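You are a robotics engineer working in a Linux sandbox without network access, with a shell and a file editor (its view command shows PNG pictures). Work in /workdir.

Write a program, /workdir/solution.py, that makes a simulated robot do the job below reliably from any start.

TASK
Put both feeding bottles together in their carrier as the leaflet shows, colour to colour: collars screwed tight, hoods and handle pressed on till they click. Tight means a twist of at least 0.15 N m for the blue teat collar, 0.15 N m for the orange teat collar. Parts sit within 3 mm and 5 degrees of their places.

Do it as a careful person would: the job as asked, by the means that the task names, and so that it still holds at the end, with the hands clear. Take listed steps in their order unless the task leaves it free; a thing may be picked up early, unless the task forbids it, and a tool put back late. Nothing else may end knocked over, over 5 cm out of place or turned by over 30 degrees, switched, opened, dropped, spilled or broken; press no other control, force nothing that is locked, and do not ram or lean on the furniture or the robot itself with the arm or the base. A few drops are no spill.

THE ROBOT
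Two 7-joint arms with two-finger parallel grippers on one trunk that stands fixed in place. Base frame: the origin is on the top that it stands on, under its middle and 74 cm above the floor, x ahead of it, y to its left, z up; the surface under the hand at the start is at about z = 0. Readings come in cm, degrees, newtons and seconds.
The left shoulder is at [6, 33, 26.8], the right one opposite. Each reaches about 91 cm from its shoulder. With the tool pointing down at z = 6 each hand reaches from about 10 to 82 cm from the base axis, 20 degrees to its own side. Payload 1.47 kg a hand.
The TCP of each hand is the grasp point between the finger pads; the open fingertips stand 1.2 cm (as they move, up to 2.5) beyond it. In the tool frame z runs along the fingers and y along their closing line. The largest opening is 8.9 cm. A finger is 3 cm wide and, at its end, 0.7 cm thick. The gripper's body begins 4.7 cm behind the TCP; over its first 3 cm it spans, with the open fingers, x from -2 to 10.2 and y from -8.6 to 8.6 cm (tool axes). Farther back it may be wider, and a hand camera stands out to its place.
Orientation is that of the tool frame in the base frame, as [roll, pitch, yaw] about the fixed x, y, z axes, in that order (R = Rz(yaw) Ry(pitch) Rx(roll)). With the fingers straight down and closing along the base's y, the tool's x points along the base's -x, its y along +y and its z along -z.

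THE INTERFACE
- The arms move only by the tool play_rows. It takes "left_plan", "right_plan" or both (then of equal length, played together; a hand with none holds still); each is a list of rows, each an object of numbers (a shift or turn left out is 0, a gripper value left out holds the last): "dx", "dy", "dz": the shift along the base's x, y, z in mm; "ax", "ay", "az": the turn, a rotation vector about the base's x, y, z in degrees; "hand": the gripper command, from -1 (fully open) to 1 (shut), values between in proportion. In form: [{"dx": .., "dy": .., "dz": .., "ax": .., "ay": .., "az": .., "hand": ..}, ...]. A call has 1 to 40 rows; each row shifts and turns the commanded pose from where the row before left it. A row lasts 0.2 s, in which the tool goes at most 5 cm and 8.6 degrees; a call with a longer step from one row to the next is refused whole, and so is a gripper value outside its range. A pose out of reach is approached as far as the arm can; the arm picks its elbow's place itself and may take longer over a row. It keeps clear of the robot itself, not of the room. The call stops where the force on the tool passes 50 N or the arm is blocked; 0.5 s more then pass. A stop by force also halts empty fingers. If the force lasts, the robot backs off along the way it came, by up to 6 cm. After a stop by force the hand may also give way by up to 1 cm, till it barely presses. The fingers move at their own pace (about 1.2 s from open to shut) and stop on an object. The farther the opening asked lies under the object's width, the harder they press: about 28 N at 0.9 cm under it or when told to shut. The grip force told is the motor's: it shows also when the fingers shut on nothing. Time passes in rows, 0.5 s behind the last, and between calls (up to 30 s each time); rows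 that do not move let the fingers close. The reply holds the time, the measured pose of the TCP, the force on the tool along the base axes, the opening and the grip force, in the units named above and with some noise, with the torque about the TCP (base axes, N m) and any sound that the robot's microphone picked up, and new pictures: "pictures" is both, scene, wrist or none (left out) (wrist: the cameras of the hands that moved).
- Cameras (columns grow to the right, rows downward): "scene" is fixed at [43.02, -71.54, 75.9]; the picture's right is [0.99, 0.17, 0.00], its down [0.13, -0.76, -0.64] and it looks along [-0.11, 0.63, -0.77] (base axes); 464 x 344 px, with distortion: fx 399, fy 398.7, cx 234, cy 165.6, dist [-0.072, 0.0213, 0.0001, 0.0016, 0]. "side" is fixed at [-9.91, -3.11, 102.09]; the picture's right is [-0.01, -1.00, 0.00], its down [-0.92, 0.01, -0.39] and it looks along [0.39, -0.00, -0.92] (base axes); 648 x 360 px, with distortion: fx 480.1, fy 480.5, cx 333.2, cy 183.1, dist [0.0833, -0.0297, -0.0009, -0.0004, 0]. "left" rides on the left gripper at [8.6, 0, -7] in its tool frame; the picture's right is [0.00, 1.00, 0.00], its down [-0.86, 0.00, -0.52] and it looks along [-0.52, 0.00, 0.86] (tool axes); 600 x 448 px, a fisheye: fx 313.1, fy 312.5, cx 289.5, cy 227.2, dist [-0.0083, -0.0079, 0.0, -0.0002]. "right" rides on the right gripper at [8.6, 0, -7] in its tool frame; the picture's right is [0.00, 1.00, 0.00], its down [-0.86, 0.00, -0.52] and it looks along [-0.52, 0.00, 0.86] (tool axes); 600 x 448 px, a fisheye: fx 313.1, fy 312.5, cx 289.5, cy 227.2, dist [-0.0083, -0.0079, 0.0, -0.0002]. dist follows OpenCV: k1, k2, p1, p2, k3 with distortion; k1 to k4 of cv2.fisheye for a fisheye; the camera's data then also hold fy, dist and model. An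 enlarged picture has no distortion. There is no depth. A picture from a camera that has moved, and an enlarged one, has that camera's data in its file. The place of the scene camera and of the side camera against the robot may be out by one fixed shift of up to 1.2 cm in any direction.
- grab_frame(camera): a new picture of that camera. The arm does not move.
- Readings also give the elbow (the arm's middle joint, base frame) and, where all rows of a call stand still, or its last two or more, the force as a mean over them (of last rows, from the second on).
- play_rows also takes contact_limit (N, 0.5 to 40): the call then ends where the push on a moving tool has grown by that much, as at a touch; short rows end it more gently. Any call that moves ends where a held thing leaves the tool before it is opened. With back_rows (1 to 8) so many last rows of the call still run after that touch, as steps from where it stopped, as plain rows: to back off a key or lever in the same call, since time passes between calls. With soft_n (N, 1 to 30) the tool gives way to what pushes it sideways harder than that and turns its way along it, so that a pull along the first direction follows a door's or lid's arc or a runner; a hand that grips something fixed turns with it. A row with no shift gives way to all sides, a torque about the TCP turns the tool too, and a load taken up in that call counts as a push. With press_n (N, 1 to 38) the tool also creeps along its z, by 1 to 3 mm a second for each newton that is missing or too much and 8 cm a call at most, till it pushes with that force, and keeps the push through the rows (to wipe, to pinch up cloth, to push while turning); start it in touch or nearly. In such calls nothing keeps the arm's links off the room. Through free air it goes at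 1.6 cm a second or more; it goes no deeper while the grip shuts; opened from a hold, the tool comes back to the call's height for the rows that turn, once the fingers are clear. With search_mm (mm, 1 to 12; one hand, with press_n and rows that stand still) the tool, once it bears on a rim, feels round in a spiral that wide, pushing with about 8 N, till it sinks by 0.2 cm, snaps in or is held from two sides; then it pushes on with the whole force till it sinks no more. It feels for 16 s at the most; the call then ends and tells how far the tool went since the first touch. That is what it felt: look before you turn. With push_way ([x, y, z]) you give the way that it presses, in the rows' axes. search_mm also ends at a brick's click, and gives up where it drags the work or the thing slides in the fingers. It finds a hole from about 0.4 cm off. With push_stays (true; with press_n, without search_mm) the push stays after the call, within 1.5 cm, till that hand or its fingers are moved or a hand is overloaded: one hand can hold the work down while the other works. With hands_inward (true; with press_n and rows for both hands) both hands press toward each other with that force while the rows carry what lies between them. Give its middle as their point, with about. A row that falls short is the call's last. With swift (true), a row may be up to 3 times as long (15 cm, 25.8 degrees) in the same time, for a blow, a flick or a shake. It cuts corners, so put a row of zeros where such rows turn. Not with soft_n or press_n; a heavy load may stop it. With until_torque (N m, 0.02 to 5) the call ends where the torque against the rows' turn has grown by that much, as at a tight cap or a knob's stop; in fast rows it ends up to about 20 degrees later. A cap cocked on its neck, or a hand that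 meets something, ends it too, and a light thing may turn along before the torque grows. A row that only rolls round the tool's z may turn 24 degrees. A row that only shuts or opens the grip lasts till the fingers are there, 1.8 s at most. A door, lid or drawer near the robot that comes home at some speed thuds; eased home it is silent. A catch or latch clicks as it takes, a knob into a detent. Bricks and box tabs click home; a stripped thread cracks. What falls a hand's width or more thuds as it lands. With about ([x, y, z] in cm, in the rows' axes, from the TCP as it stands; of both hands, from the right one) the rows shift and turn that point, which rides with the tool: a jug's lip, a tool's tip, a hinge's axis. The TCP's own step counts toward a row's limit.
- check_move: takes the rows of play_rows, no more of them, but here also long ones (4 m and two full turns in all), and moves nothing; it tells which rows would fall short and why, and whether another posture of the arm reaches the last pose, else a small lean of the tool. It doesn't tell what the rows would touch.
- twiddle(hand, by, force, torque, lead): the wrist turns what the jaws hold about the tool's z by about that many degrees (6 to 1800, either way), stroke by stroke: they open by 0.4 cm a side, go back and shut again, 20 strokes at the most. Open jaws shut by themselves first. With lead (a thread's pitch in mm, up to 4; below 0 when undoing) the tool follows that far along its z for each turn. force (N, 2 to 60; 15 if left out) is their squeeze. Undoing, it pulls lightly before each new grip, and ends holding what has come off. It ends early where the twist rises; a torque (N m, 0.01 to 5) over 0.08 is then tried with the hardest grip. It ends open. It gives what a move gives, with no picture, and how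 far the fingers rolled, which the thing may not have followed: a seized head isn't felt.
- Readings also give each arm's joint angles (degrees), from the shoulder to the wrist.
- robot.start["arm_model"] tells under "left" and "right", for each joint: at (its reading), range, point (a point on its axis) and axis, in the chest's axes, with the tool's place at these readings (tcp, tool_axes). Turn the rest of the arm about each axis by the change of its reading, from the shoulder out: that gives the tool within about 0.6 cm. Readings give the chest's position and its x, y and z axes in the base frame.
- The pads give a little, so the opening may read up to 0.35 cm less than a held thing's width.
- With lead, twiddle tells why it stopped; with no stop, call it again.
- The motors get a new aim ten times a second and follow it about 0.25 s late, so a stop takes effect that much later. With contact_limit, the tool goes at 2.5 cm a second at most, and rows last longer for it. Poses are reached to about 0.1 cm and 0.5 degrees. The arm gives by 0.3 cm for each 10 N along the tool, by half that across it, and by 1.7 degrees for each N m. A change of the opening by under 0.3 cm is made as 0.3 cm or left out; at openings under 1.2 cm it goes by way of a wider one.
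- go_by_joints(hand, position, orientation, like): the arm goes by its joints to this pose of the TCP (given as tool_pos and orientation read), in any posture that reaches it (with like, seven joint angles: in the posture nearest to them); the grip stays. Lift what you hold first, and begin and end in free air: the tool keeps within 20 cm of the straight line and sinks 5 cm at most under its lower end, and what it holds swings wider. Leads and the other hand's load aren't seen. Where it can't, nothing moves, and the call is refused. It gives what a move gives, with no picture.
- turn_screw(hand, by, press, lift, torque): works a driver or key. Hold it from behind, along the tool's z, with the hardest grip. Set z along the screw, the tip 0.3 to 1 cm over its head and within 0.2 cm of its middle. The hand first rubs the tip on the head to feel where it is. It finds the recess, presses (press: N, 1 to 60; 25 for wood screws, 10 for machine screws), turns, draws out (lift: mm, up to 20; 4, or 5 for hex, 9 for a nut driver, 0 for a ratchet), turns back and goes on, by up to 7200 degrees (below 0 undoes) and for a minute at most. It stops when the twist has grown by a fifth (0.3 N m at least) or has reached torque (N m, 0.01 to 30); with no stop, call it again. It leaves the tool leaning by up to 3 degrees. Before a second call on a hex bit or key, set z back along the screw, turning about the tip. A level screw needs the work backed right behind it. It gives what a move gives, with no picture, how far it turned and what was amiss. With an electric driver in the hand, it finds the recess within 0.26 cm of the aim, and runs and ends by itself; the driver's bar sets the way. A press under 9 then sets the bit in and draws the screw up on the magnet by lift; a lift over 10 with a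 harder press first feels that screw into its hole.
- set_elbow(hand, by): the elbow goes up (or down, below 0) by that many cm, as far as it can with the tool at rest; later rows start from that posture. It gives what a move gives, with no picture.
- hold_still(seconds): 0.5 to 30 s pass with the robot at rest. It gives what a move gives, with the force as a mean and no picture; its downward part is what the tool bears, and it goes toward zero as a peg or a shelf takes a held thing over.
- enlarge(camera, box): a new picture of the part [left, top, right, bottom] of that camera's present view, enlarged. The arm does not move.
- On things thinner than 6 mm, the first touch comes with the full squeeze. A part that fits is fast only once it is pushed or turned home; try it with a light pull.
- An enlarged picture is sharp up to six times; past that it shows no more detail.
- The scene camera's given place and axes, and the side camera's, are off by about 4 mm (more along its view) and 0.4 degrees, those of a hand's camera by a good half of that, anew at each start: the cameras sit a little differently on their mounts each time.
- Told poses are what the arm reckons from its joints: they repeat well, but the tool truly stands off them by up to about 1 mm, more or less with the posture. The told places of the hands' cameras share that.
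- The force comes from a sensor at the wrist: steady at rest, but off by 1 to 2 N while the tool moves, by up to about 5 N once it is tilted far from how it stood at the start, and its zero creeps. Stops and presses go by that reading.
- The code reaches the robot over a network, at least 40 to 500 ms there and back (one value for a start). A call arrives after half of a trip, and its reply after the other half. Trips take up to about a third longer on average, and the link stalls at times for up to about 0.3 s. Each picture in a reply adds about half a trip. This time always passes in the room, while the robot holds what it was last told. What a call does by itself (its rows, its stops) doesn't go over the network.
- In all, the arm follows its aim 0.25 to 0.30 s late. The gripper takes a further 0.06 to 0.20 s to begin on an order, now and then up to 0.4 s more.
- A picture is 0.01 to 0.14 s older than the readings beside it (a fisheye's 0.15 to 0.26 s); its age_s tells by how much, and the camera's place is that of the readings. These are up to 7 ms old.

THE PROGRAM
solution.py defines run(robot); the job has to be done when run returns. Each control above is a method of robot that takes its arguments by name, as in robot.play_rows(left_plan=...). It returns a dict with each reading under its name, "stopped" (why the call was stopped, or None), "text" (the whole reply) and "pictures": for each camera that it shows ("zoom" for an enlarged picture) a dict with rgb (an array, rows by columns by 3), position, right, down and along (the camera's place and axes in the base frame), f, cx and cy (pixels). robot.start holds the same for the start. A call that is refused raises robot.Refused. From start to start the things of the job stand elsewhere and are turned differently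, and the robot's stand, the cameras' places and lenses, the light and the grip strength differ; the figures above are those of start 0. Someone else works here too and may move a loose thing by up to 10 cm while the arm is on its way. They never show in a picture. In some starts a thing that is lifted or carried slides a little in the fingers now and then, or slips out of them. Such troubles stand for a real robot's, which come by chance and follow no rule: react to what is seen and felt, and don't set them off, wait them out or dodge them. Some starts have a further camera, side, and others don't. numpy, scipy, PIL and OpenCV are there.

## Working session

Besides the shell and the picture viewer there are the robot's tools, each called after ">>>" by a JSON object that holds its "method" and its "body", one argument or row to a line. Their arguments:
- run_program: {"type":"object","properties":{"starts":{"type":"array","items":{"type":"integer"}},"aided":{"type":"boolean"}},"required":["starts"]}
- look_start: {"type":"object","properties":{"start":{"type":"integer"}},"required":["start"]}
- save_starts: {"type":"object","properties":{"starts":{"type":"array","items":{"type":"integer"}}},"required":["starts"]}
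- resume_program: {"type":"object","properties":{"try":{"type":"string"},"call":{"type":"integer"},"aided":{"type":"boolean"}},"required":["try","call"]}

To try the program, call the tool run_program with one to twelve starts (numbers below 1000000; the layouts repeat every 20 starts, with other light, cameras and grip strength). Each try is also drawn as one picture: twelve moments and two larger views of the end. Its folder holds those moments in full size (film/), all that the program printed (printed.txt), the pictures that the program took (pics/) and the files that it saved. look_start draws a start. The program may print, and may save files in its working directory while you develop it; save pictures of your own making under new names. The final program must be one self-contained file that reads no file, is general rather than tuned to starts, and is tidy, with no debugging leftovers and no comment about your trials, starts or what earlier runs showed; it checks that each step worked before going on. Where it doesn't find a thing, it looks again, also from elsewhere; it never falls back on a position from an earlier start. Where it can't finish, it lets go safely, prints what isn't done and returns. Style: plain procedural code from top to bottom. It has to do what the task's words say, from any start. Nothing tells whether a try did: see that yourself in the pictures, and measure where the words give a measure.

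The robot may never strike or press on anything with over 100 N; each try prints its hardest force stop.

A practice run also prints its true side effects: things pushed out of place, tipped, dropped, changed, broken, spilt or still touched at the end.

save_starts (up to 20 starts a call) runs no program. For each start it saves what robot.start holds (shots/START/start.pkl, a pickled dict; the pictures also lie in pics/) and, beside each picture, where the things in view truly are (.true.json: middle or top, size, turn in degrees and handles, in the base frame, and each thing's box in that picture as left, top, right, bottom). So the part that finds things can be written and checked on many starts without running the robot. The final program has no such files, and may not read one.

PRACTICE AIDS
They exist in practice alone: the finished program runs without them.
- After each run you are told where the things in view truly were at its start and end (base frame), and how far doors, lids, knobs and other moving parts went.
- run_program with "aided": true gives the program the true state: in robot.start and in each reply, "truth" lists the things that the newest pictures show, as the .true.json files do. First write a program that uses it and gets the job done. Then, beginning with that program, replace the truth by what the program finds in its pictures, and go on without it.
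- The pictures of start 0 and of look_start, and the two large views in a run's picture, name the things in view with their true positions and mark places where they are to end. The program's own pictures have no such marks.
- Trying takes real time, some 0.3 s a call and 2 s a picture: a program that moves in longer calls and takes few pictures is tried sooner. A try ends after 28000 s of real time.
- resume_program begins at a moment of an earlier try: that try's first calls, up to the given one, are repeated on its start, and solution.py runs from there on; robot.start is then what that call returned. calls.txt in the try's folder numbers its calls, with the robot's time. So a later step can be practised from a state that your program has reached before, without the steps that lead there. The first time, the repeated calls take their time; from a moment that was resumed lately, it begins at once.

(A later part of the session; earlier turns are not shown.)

```bash
cd /workdir && mkdir -p old/src033 && cp src/*.py old/src033/ && cat src/*.py > solution.py && python3 - <<'E'
import ast,re,builtins
s=open('/workdir/solution.py').read(); t=ast.parse(s)
print(len(s.splitlines()),'lines; longest',max(map(len,s.splitlines())))
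top=[n.name for n in t.body if isinstance(n,(ast.FunctionDef,ast.ClassDef))]+[x.id for n in t.body if isinstance(n,ast.Assign) for x in n.targets if isinstance(x,ast.Name)]
used={n.id for n in ast.walk(t) if isinstance(n,ast.Name) and isinstance(n.ctx,ast.Load)}
print('unused top',[n for n in top if n not in used])
for f in t.body:
    if isinstance(f,ast.FunctionDef):
        st={n.id for n in ast.walk(f) if isinstance(n,ast.Name) and isinstance(n.ctx,ast.Store)}|{a.arg for a in f.args.args}
        ld={n.id for n in ast.walk(f) if isinstance(n,ast.Name) and isinstance(n.ctx,ast.Load)}
        u=st-ld-{'_'}
        if u: print(f.name,'unused',u)
print(re.findall(r'open\(|truth|pickle|print\(.*',s))
E
md5sum solution.py
```

```text
1540 lines; longest 120
unused top ['run']
['print(f"Stopped: {reason}. Not done: {\', \'.join(steps)}.")']
1ef6c1a1d5215b15e20c2bc0853ccf48  solution.py
```

>>> {"method": "run_program", "body": {
  "starts": [140,141,142,143,144,145,146,147,148,149]
}}

```text
start 140: the program ran to its end; ended at 779 s after 364 calls; force stops 0; side effects: none; picture: runs/034_start140/film.png
truly, at the start (base frame, cm): bottle carrier middle [27.1, -0.2, 1.7], turned -7.0 degrees; blue feeding bottle middle [34.4, 38.5, 5.7], turned -66.0 degrees; vent tube middle [38.5, 31.6, 4.6], turned 114.0 degrees; teat middle [34.5, 21.0, 2.5], turned 114.0 degrees; orange feeding bottle middle [31.3, -44.6, 5.7], turned -95.0 degrees; vent tube middle [40.0, -37.3, 4.6], turned 85.0 degrees; teat middle [32.7, -28.6, 2.5], turned 85.0 degrees; blue teat collar middle [23.4, -42.9, 1.6], turned 85.0 degrees; blue bottle hood middle [21.1, 31.5, 2.7], turned 114.0 degrees; orange teat collar middle [26.7, 18.7, 1.6], turned 114.0 degrees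; orange bottle hood middle [24.7, -28.9, 2.7], turned 85.0 degrees; carrier handle middle [39.2, -45.8, 9.7], turned 85.0 degrees; bottle leaflet middle [60.8, -11.7, 13.3], turned -89.0 degrees; green drying tray middle [31.2, 28.4, 3.0], turned -66.0 degrees; purple drying tray middle [32.0, -36.6, 3.0], turned -95.0 degrees
truly, at the end (base frame, cm): bottle carrier middle [26.8, 0.1, 1.7], turned -9.0 degrees; blue feeding bottle middle [21.3, 0.9, 5.8], turned -51.0 degrees; vent tube middle [21.2, 0.9, 8.8], turned -163.0 degrees; teat middle [21.3, 1.0, 13.4], turned 96.0 degrees; orange feeding bottle middle [32.4, -0.7, 5.8], turned 3.0 degrees; vent tube middle [32.4, -0.7, 8.8], turned 67.0 degrees; teat middle [32.4, -0.6, 13.4], turned 66.0 degrees; blue teat collar middle [21.3, 0.9, 11.1], turned -46.0 degrees; blue bottle hood middle [21.3, 0.9, 14.1], turned -161.0 degrees; orange teat collar middle [32.4, -0.7, 11.1], turned -99.0 degrees; orange bottle hood middle [32.4, -0.7, 14.1], turned 85.0 degrees; carrier handle middle [26.8, 0.1, 10.5], turned 160.0 degrees; purple drying tray middle [32.0, -36.6, 3.0], turned -95.0 degrees; green drying tray middle [31.2, 28.4, 3.0], turned -66.0 degrees

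start 141: the program ran to its end; ended at 711 s after 353 calls; force stops 0; side effects: none; picture: runs/034_start141/film.png
truly, at the start (base frame, cm): bottle carrier middle [32.2, 2.7, 1.7], turned 56.0 degrees; blue feeding bottle middle [40.6, 47.7, 5.7], turned -98.0 degrees; vent tube middle [40.5, 39.7, 4.6], turned 82.0 degrees; teat middle [31.5, 32.8, 2.5], turned 82.0 degrees; orange feeding bottle middle [34.8, -35.4, 5.7], turned -94.0 degrees; vent tube middle [43.3, -28.0, 4.6], turned 86.0 degrees; teat middle [36.0, -19.4, 2.5], turned 86.0 degrees; blue teat collar middle [26.9, -33.8, 1.6], turned 86.0 degrees; blue bottle hood middle [25.6, 48.7, 2.7], turned 82.0 degrees; orange teat collar middle [23.8, 34.9, 1.6], turned 82.0 degrees; orange bottle hood middle [27.9, -19.8, 2.7], turned 86.0 degrees; carrier handle middle [42.7, -36.5, 9.7], turned 86.0 degrees; green drying tray middle [32.6, 40.7, 3.0], turned -98.0 degrees; bottle leaflet middle [62.5, 6.0, 13.3], turned -90.0 degrees; purple drying tray middle [35.4, -27.4, 3.0], turned -94.0 degrees
truly, at the end (base frame, cm): bottle carrier middle [32.4, 3.0, 1.7], turned 55.0 degrees; blue feeding bottle middle [35.7, 7.6, 5.8], turned -20.0 degrees; vent tube middle [35.7, 7.6, 8.8], turned 73.0 degrees; teat middle [35.7, 7.6, 13.4], turned 72.0 degrees; orange feeding bottle middle [29.3, -1.5, 5.8], turned -91.0 degrees; vent tube middle [29.3, -1.5, 8.8], turned 102.0 degrees; teat middle [29.2, -1.5, 13.4], turned 42.0 degrees; blue teat collar middle [35.7, 7.6, 11.1], turned -113.0 degrees; blue bottle hood middle [35.7, 7.6, 14.1], turned 81.0 degrees; orange teat collar middle [29.3, -1.5, 11.1], turned 172.0 degrees; orange bottle hood middle [29.3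, -1.6, 14.2], turned 55.0 degrees; carrier handle middle [32.4, 3.0, 10.5], turned 86.0 degrees; green drying tray middle [32.6, 40.7, 3.0], turned -98.0 degrees; purple drying tray middle [35.3, -27.4, 3.0], turned -94.0 degrees

start 142: the program ran to its end; ended at 770 s after 355 calls; force stops 0; side effects: none; picture: runs/034_start142/film.png
truly, at the start (base frame, cm): bottle carrier middle [38.8, -2.6, 1.7], turned -22.0 degrees; blue feeding bottle middle [34.7, 41.8, 5.7], turned -63.0 degrees; vent tube middle [39.2, 35.1, 4.6], turned 117.0 degrees; teat middle [35.6, 24.4, 2.5], turned 117.0 degrees; orange feeding bottle middle [33.3, -38.4, 5.7], turned -102.0 degrees; vent tube middle [42.7, -32.1, 4.6], turned 78.0 degrees; teat middle [36.5, -22.7, 2.5], turned 78.0 degrees; blue teat collar middle [25.7, -35.8, 1.6], turned 78.0 degrees; blue bottle hood middle [21.8, 34.2, 2.7], turned 117.0 degrees; orange teat collar middle [28.0, 21.7, 1.6], turned 117.0 degrees; orange bottle hood middle [28.5, -22.1, 2.7], turned 78.0 degrees; carrier handle middle [41.0, -40.5, 9.7], turned 78.0 degrees; green drying tray middle [32.0, 31.5, 3.0], turned -63.0 degrees; bottle leaflet middle [62.5, 1.0, 13.3], turned -90.0 degrees; purple drying tray middle [34.9, -30.5, 3.0], turned -102.0 degrees
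truly, at the end (base frame, cm): bottle carrier middle [39.2, -2.4, 1.7], turned -23.0 degrees; blue feeding bottle middle [34.0, -0.2, 5.8], turned -79.0 degrees; teat middle [34.1, -0.1, 13.4], turned 110.0 degrees; orange feeding bottle middle [44.4, -4.6, 5.8], turned 160.0 degrees; vent tube middle [44.3, -4.6, 8.8], turned 82.0 degrees; teat middle [44.3, -4.7, 13.4], turned 77.0 degrees; blue teat collar middle [34.0, -0.2, 11.1], turned -84.0 degrees; blue bottle hood middle [34.0, -0.2, 14.1], turned 177.0 degrees; orange teat collar middle [44.4, -4.6, 11.1], turned -102.0 degrees; orange bottle hood middle [44.4, -4.6, 14.1], turned 78.0 degrees; carrier handle middle [39.2, -2.4, 10.5], turned 138.0 degrees; green drying tray middle [32.0, 31.5, 3.0], turned -63.0 degrees; purple drying tray middle [34.9, -30.5, 3.0], turned -102.0 degrees
truly, parts that move: cake box inner wall turns from 90 (shut) to 0 (open) degrees: -0 at the start, -0 to -0 on the way, -0 at the end

start 143: the program ran to its end; ended at 769 s after 366 calls; force stops 0; side effects: none; picture: runs/034_start143/film.png
truly, at the start (base frame, cm): bottle carrier middle [32.4, 13.3, 1.7], turned -4.0 degrees; blue feeding bottle middle [39.2, 55.8, 5.7], turned -78.0 degrees; vent tube middle [41.8, 48.2, 4.6], turned 102.0 degrees; teat middle [35.6, 38.7, 2.5], turned 102.0 degrees; orange feeding bottle middle [32.9, -28.9, 5.7], turned -91.0 degrees; vent tube middle [41.0, -21.1, 4.6], turned 89.0 degrees; teat middle [33.1, -12.9, 2.5], turned 89.0 degrees; blue teat collar middle [24.9, -27.8, 1.6], turned 89.0 degrees; blue bottle hood middle [24.7, 51.8, 2.7], turned 102.0 degrees; orange teat collar middle [27.6, 38.1, 1.6], turned 102.0 degrees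; orange bottle hood middle [25.1, -13.8, 2.7], turned 89.0 degrees; carrier handle middle [40.9, -29.6, 9.7], turned 89.0 degrees; bottle leaflet middle [62.4, 12.6, 13.3], turned -89.0 degrees; green drying tray middle [34.0, 46.6, 3.0], turned -78.0 degrees; purple drying tray middle [33.0, -20.9, 3.0], turned -91.0 degrees
truly, at the end (base frame, cm): bottle carrier middle [33.0, 14.1, 1.7], turned -8.0 degrees; blue feeding bottle middle [27.5, 14.8, 5.8], turned -83.0 degrees; vent tube middle [27.5, 14.8, 8.8], turned 175.0 degrees; teat middle [27.5, 14.8, 13.4], turned 118.0 degrees; orange feeding bottle middle [38.7, 13.3, 5.8], turned 174.0 degrees; vent tube middle [38.7, 13.3, 8.8], turned 88.0 degrees; teat middle [38.6, 13.3, 13.4], turned 88.0 degrees; blue teat collar middle [27.5, 14.8, 11.1], turned -174.0 degrees; blue bottle hood middle [27.5, 14.8, 14.1], turned -178.0 degrees; orange teat collar middle [38.7, 13.3, 11.1], turned -98.0 degrees; orange bottle hood middle [38.7, 13.3, 14.1], turned 90.0 degrees; carrier handle middle [33.0, 14.1, 10.5], turned 169.0 degrees; green drying tray middle [34.0, 46.6, 3.0], turned -78.0 degrees; purple drying tray middle [33.0, -20.9, 3.0], turned -91.0 degrees

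start 144: the program ran to its end; ended at 764 s after 364 calls; force stops 0; side effects: none; picture: runs/034_start144/film.png
truly, at the start (base frame, cm): bottle carrier middle [24.5, 5.6, 1.7], turned 125.0 degrees; blue feeding bottle middle [38.1, 40.9, 5.7], turned -100.0 degrees; vent tube middle [37.8, 32.8, 4.6], turned 80.0 degrees; teat middle [28.6, 26.3, 2.5], turned 80.0 degrees; orange feeding bottle middle [29.2, -41.8, 5.7], turned -81.0 degrees; vent tube middle [35.9, -32.7, 4.6], turned 99.0 degrees; teat middle [26.8, -26.0, 2.5], turned 99.0 degrees; blue teat collar middle [21.2, -42.0, 1.6], turned 99.0 degrees; blue bottle hood middle [23.2, 42.4, 2.7], turned 80.0 degrees; orange teat collar middle [20.9, 28.6, 1.6], turned 80.0 degrees; orange bottle hood middle [19.1, -28.2, 2.7], turned 99.0 degrees; carrier handle middle [37.2, -41.1, 9.7], turned 99.0 degrees; bottle leaflet middle [57.5, 1.0, 13.3], turned -90.0 degrees; green drying tray middle [29.9, 34.2, 3.0], turned -100.0 degrees
truly, at the end (base frame, cm): bottle carrier middle [25.2, 5.8, 1.7], turned 122.0 degrees; blue feeding bottle middle [22.3, 10.5, 5.8], turned -124.0 degrees; vent tube middle [22.3, 10.6, 8.8], turned 96.0 degrees; teat middle [22.3, 10.5, 13.4], turned 88.0 degrees; orange feeding bottle middle [28.2, 1.1, 5.8], turned 36.0 degrees; vent tube middle [28.3, 1.1, 8.8], turned 132.0 degrees; teat middle [28.2, 1.1, 13.4], turned 91.0 degrees; blue teat collar middle [22.3, 10.5, 11.1], turned 179.0 degrees; blue bottle hood middle [22.3, 10.5, 14.1], turned 111.0 degrees; orange teat collar middle [28.2, 1.1, 11.1], turned -123.0 degrees; orange bottle hood middle [28.2, 1.1, 14.2], turned 99.0 degrees; carrier handle middle [25.2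, 5.8, 10.5], turned 131.0 degrees; green drying tray middle [29.9, 34.2, 3.0], turned -100.0 degrees; purple drying tray middle [28.0, -33.9, 3.0], turned -81.0 degrees

start 145: the program ran to its end; ended at 748 s after 352 calls; force stops 0; side effects: none; picture: runs/034_start145/film.png
truly, at the start (base frame, cm): bottle carrier middle [38.7, -7.9, 1.7], turned -29.0 degrees; blue feeding bottle middle [44.1, 36.9, 5.7], turned -99.0 degrees; vent tube middle [43.8, 28.8, 4.6], turned 81.0 degrees; teat middle [34.7, 22.1, 2.5], turned 81.0 degrees; orange feeding bottle middle [32.5, -43.9, 5.7], turned -99.0 degrees; vent tube middle [41.6, -37.3, 4.6], turned 81.0 degrees; teat middle [35.0, -28.1, 2.5], turned 81.0 degrees; blue teat collar middle [24.7, -41.6, 1.6], turned 81.0 degrees; blue bottle hood middle [29.1, 38.2, 2.7], turned 81.0 degrees; orange teat collar middle [27.0, 24.3, 1.6], turned 81.0 degrees; orange bottle hood middle [27.0, -27.8, 2.7], turned 81.0 degrees; carrier handle middle [40.3, -45.7, 9.7], turned 81.0 degrees; bottle leaflet middle [62.5, -4.0, 13.3], turned -90.0 degrees; purple drying tray middle [33.7, -36.0, 3.0], turned -99.0 degrees; green drying tray middle [35.9, 30.0, 3.0], turned -99.0 degrees
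truly, at the end (base frame, cm): bottle carrier middle [39.0, -7.9, 1.7], turned -31.0 degrees; blue feeding bottle middle [34.2, -5.1, 5.8], turned -106.0 degrees; vent tube middle [34.2, -5.1, 8.8], turned 133.0 degrees; teat middle [34.2, -5.1, 13.4], turned 103.0 degrees; orange feeding bottle middle [43.8, -10.8, 5.8], turned 11.0 degrees; vent tube middle [43.8, -10.9, 8.8], turned 82.0 degrees; teat middle [43.8, -10.8, 13.4], turned 80.0 degrees; blue teat collar middle [34.2, -5.1, 11.1], turned -97.0 degrees; blue bottle hood middle [34.2, -5.1, 14.2], turned 141.0 degrees; orange teat collar middle [43.8, -10.8, 11.1], turned -114.0 degrees; orange bottle hood middle [43.8, -10.8, 14.1], turned 80.0 degrees; carrier handle middle [39.0, -7.9, 10.5], turned 141.0 degrees; purple drying tray middle [33.7, -36.0, 3.0], turned -99.0 degrees; green drying tray middle [35.9, 30.1, 3.0], turned -99.0 degrees

start 146: the program ran to its end; ended at 720 s after 351 calls; force stops 0; side effects: none; picture: runs/034_start146/film.png
truly, at the start (base frame, cm): bottle carrier middle [31.7, 2.5, 1.7], turned -22.0 degrees; blue feeding bottle middle [41.7, 37.2, 5.7], turned -104.0 degrees; vent tube middle [40.8, 29.2, 4.6], turned 76.0 degrees; teat middle [31.1, 23.3, 2.5], turned 76.0 degrees; orange feeding bottle middle [32.1, -33.8, 5.7], turned -88.0 degrees; vent tube middle [39.8, -25.5, 4.6], turned 92.0 degrees; teat middle [31.5, -17.8, 2.5], turned 92.0 degrees; blue teat collar middle [24.1, -33.1, 1.6], turned 92.0 degrees; blue bottle hood middle [26.9, 39.8, 2.7], turned 76.0 degrees; orange teat collar middle [23.6, 26.2, 1.6], turned 76.0 degrees; orange bottle hood middle [23.6, -19.1, 2.7], turned 92.0 degrees; carrier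 handle middle [40.1, -34.0, 9.7], turned 92.0 degrees; green drying tray middle [33.0, 31.1, 3.0], turned -104.0 degrees; bottle leaflet middle [61.3, 4.2, 13.3], turned -88.0 degrees; purple drying tray middle [31.8, -25.8, 3.0], turned -88.0 degrees
truly, at the end (base frame, cm): bottle carrier middle [32.0, 2.7, 1.7], turned -24.0 degrees; blue feeding bottle middle [26.9, 5.0, 5.8], turned -120.0 degrees; vent tube middle [26.9, 5.0, 8.8], turned 127.0 degrees; teat middle [27.0, 4.9, 13.4], turned 59.0 degrees; orange feeding bottle middle [37.1, 0.4, 5.8], turned -1.0 degrees; vent tube middle [37.1, 0.4, 8.8], turned 80.0 degrees; teat middle [37.1, 0.3, 13.4], turned 82.0 degrees; blue teat collar middle [26.9, 4.9, 11.1], turned -71.0 degrees; blue bottle hood middle [26.9, 4.9, 14.1], turned 138.0 degrees; orange teat collar middle [37.1, 0.4, 11.1], turned -138.0 degrees; orange bottle hood middle [37.1, 0.4, 14.1], turned 91.0 degrees; carrier handle middle [32.0, 2.7, 10.5], turned 142.0 degrees; green drying tray middle [33.0, 31.1, 3.0], turned -104.0 degrees; purple drying tray middle [31.8, -25.8, 3.0], turned -88.0 degrees

start 147: the program ran to its end; ended at 759 s after 362 calls; force stops 0; side effects: none; picture: runs/034_start147/film.png
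truly, at the start (base frame, cm): bottle carrier middle [27.7, 1.2, 1.7], turned 86.0 degrees; blue feeding bottle middle [38.0, 48.5, 5.7], turned -98.0 degrees; vent tube middle [37.9, 40.5, 4.6], turned 82.0 degrees; teat middle [28.8, 33.7, 2.5], turned 82.0 degrees; orange feeding bottle middle [27.8, -32.7, 5.7], turned -92.0 degrees; vent tube middle [36.1, -25.0, 4.6], turned 88.0 degrees; teat middle [28.4, -16.7, 2.5], turned 88.0 degrees; blue teat collar middle [19.8, -31.3, 1.6], turned 88.0 degrees; blue bottle hood middle [23.0, 49.7, 2.7], turned 82.0 degrees; orange teat collar middle [21.0, 35.8, 1.6], turned 82.0 degrees; orange bottle hood middle [20.4, -17.3, 2.7], turned 88.0 degrees; carrier handle middle [35.8, -33.5, 9.7], turned 88.0 degrees; bottle leaflet middle [56.0, 1.9, 13.3], turned -91.0 degrees; green drying tray middle [29.9, 41.6, 3.0], turned -98.0 degrees
truly, at the end (base frame, cm): bottle carrier middle [28.1, 2.1, 1.7], turned 85.0 degrees; blue feeding bottle middle [28.7, 7.7, 5.8], turned -171.0 degrees; vent tube middle [28.7, 7.7, 8.8], turned 64.0 degrees; teat middle [28.7, 7.7, 13.4], turned 66.0 degrees; orange feeding bottle middle [27.6, -3.5, 5.8], turned -11.0 degrees; vent tube middle [27.6, -3.5, 8.8], turned 139.0 degrees; teat middle [27.6, -3.5, 13.4], turned 75.0 degrees; blue teat collar middle [28.7, 7.7, 11.1], turned -122.0 degrees; blue bottle hood middle [28.7, 7.7, 14.1], turned 80.0 degrees; orange teat collar middle [27.6, -3.5, 11.1], turned -136.0 degrees; orange bottle hood middle [27.6, -3.5, 14.1], turned 57.0 degrees; carrier handle middle [28.1, 2.1, 10.5], turned 88.0 degrees; green drying tray middle [29.9, 41.6, 3.0], turned -98.0 degrees; purple drying tray middle [28.1, -24.7, 3.0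], turned -92.0 degrees

start 148: the program ran to its end; ended at 745 s after 356 calls; force stops 0; side effects: none; picture: runs/034_start148/film.png
truly, at the start (base frame, cm): bottle carrier middle [27.8, 9.7, 1.7], turned 95.0 degrees; blue feeding bottle middle [43.4, 45.4, 5.7], turned -102.0 degrees; vent tube middle [42.8, 37.3, 4.6], turned 78.0 degrees; teat middle [33.3, 31.1, 2.5], turned 78.0 degrees; orange feeding bottle middle [36.6, -31.1, 5.7], turned -73.0 degrees; vent tube middle [41.9, -21.1, 4.6], turned 107.0 degrees; teat middle [31.9, -15.8, 2.5], turned 107.0 degrees; blue teat collar middle [28.6, -32.5, 1.6], turned 107.0 degrees; blue bottle hood middle [28.5, 47.5, 2.7], turned 78.0 degrees; orange teat collar middle [25.7, 33.8, 1.6], turned 78.0 degrees; orange bottle hood middle [24.5, -19.1, 2.7], turned 107.0 degrees; carrier handle middle [44.4, -29.2, 9.7], turned 107.0 degrees; bottle leaflet middle [62.5, 6.0, 13.3], turned -90.0 degrees; green drying tray middle [34.9, 39.0, 3.0], turned -102.0 degrees; purple drying tray middle [34.2, -23.4, 3.0], turned -73.0 degrees
truly, at the end (base frame, cm): bottle carrier middle [28.0, 9.8, 1.7], turned 93.0 degrees; blue feeding bottle middle [27.8, 15.3, 5.8], turned -150.0 degrees; vent tube middle [27.7, 15.3, 8.8], turned 89.0 degrees; teat middle [27.8, 15.3, 13.4], turned 80.0 degrees; orange feeding bottle middle [28.3, 4.2, 5.8], turned -61.0 degrees; vent tube middle [28.3, 4.2, 8.8], turned 156.0 degrees; teat middle [28.3, 4.1, 13.4], turned 104.0 degrees; blue teat collar middle [27.8, 15.3, 11.1], turned -72.0 degrees; blue bottle hood middle [27.8, 15.3, 14.1], turned 78.0 degrees; orange teat collar middle [28.3, 4.2, 11.1], turned -141.0 degrees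; orange bottle hood middle [28.3, 4.2, 14.1], turned 109.0 degrees; carrier handle middle [28.0, 9.8, 10.5], turned 106.0 degrees; green drying tray middle [34.9, 39.0, 3.0], turned -102.0 degrees; purple drying tray middle [34.2, -23.4, 3.0], turned -73.0 degrees

start 149: the program ran to its end; ended at 722 s after 354 calls; force stops 0; side effects: none; picture: runs/034_start149/film.png
truly, at the start (base frame, cm): bottle carrier middle [28.9, 6.8, 1.7], turned 139.0 degrees; blue feeding bottle middle [35.1, 43.1, 5.7], turned -89.0 degrees; vent tube middle [36.2, 35.1, 4.6], turned 91.0 degrees; teat middle [28.3, 27.0, 2.5], turned 91.0 degrees; orange feeding bottle middle [28.0, -40.6, 5.7], turned -96.0 degrees; vent tube middle [36.8, -33.5, 4.6], turned 84.0 degrees; teat middle [29.7, -24.7, 2.5], turned 84.0 degrees; blue teat collar middle [20.1, -38.7, 1.6], turned 84.0 degrees; blue bottle hood middle [20.1, 41.8, 2.7], turned 91.0 degrees; orange teat collar middle [20.3, 27.8, 1.6], turned 91.0 degrees; orange bottle hood middle [21.6, -24.8, 2.7], turned 84.0 degrees; carrier handle middle [35.9, -41.9, 9.7], turned 84.0 degrees; bottle leaflet middle [55.8, 7.8, 13.3], turned -86.0 degrees; green drying tray middle [28.2, 35.0, 3.0], turned -89.0 degrees; purple drying tray middle [28.8, -32.6, 3.0], turned -96.0 degrees
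truly, at the end (base frame, cm): bottle carrier middle [29.3, 7.3, 1.7], turned 136.0 degrees; blue feeding bottle middle [25.3, 11.2, 5.8], turned -98.0 degrees; vent tube middle [25.2, 11.2, 8.8], turned 145.0 degrees; teat middle [25.3, 11.2, 13.4], turned 112.0 degrees; orange feeding bottle middle [33.4, 3.4, 5.8], turned 7.0 degrees; vent tube middle [33.3, 3.4, 8.8], turned 72.0 degrees; teat middle [33.4, 3.4, 13.4], turned 74.0 degrees; blue teat collar middle [25.3, 11.2, 11.1], turned -39.0 degrees; blue bottle hood middle [25.3, 11.2, 14.1], turned 100.0 degrees; orange teat collar middle [33.4, 3.4, 11.1], turned -117.0 degrees; orange bottle hood middle [33.4, 3.4, 14.1], turned 83.0 degrees; carrier handle middle [29.3, 7.3, 10.5], turned 124.0 degrees; green drying tray middle [28.2, 35.0, 3.0], turned -89.0 degrees; purple drying tray middle [28.8, -32.6, 3.0], turned -96.0 degrees
```

```bash
cd /workdir; ls runs/034_start142; cat runs/034_start14*/printed.txt | head; sed -n '185,200p' runs/034_start142/calls.txt | cut -c1-400; ls runs/034_start142/film
```

```text
calls.txt
film
film.png
pics
printed.txt
solution.py
185 420.6 s play_rows
186 422.3 s play_rows
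187 425.8 s play_rows
188 427.6 s play_rows
189 431.6 s go_by_joints
190 432.6 s play_rows
191 434.2 s play_rows
192 439.1 s play_rows
193 440.8 s play_rows
194 442.0 s play_rows
195 443.8 s play_rows
196 445.6 s play_rows
197 447.2 s play_rows
198 448.9 s play_rows
199 452.8 s go_by_joints
200 454.8 s play_rows
00_0s.png
01_25s.png
02_66s.png
03_92s.png
04_120s.png
05_173s.png
06_221s.png
07_332s.png
08_415s.png
09_520s.png
10_712s.png
11_770s.png
```

View /workdir/runs/034_start142/film.png

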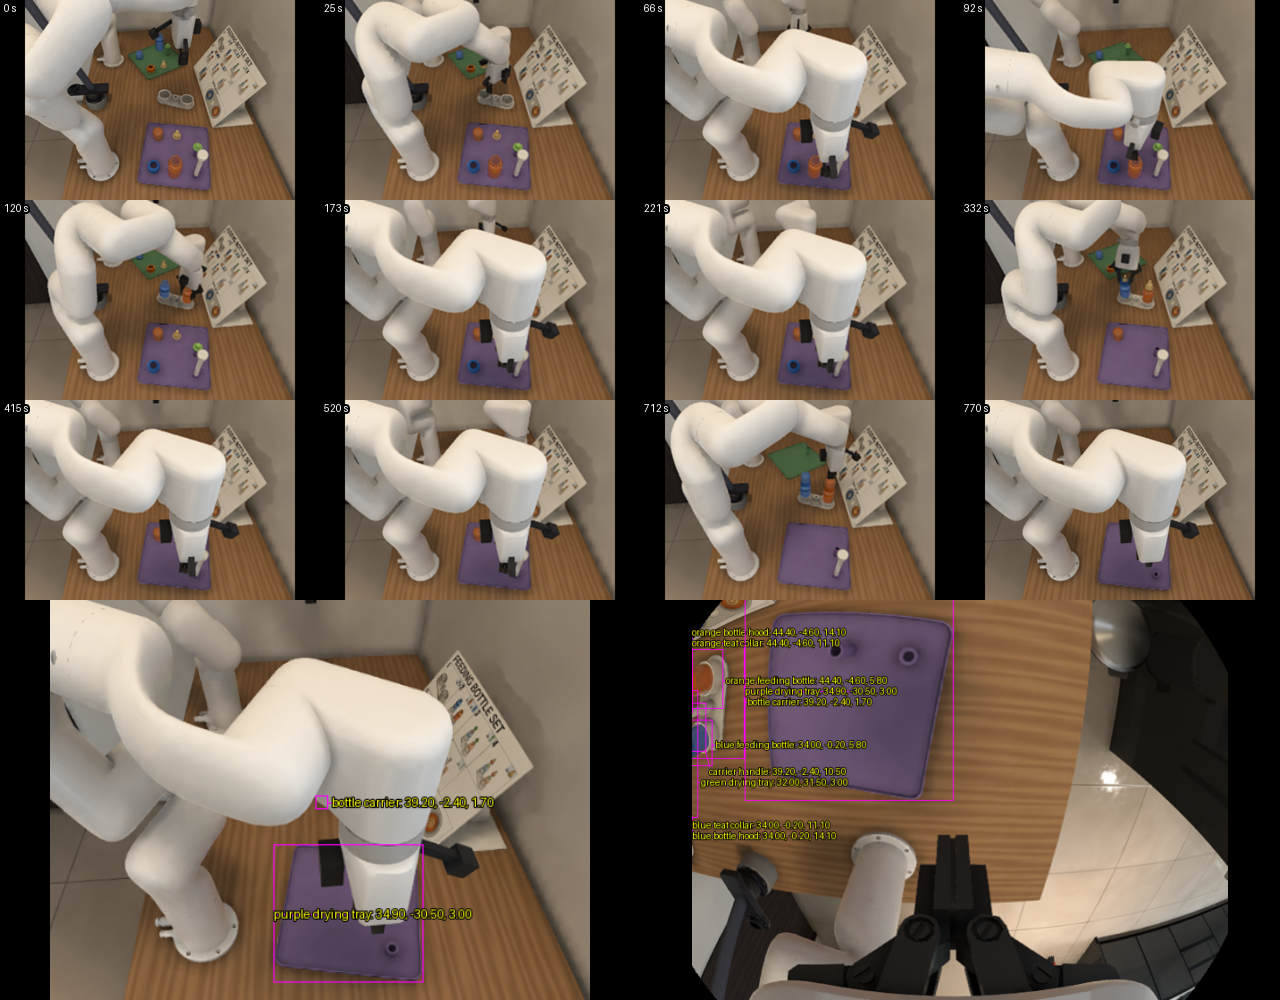

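```bash
cd /workdir && ls runs/034_start142/pics/*.png | wc -l; ls runs/034_start142/pics/*.png | xargs -n1 basename | tr '\n' ' '; wc -c runs/034_start14*/printed.txt
```

```text
76
000_left.png 000_right.png 000_scene.png 000_side.png 004_left.png 005_right.png 009_right.png 012_right.png 015_right.png 017_right.png 021_left.png 024_left.png 027_left.png 029_left.png 033_left.png 037_left.png 046_left.png 052_left.png 059_right.png 063_right.png 071_right.png 077_right.png 082_right.png 086_right.png 093_right.png 099_right.png 104_left.png 107_left.png 114_left.png 120_left.png 125_left.png 128_left.png 131_left.png 136_left.png 144_left.png 150_right.png 153_right.png 155_right.png 161_right.png 168_right.png 172_right.png 176_right.png 182_right.png 188_right.png 192_right.png 201_right.png 210_right.png 223_left.png 228_right.png 245_left.png 248_left.png 254_left.png 260_left.png 264_left.png 274_left.png 283_left.png 295_right.png 301_left.png 318_left.png 321_left.png 323_left.png 328_left.png 334_left.png 336_left.png 347_right.png 351_right.png 353_right.png 358_right.png 360_right.png 365_right.png 367_right.png 378_right.png 381_right.png 387_right.png 393_right.png 396_right.png 0 runs/034_start140/printed.txt
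0 runs/034_start141/printed.txt
0 runs/034_start142/printed.txt
0 runs/034_start143/printed.txt
0 runs/034_start144/printed.txt
0 runs/034_start145/printed.txt
0 runs/034_start146/printed.txt
0 runs/034_start147/printed.txt
0 runs/034_start148/printed.txt
0 runs/034_start149/printed.txt
0 total
```

```bash
cd /workdir && python3 - <<'E'
import cv2,numpy as np,glob
ims=[]
for n in ['114_left','120_left','136_left','144_left','387_right','396_right']:
    im=cv2.convertScaleAbs(cv2.imread(f'runs/034_start142/pics/{n}.png'),alpha=1.2); im=cv2.resize(im,None,fx=.8,fy=.8,interpolation=cv2.INTER_AREA); cv2.putText(im,n,(4,14),0,.5,(0,255,255)); ims.append(im)
cv2.imwrite('tmp/m.png',np.vstack([np.hstack(ims[:3]),np.hstack(ims[3:])]))
E
```

```text
(no output)
```

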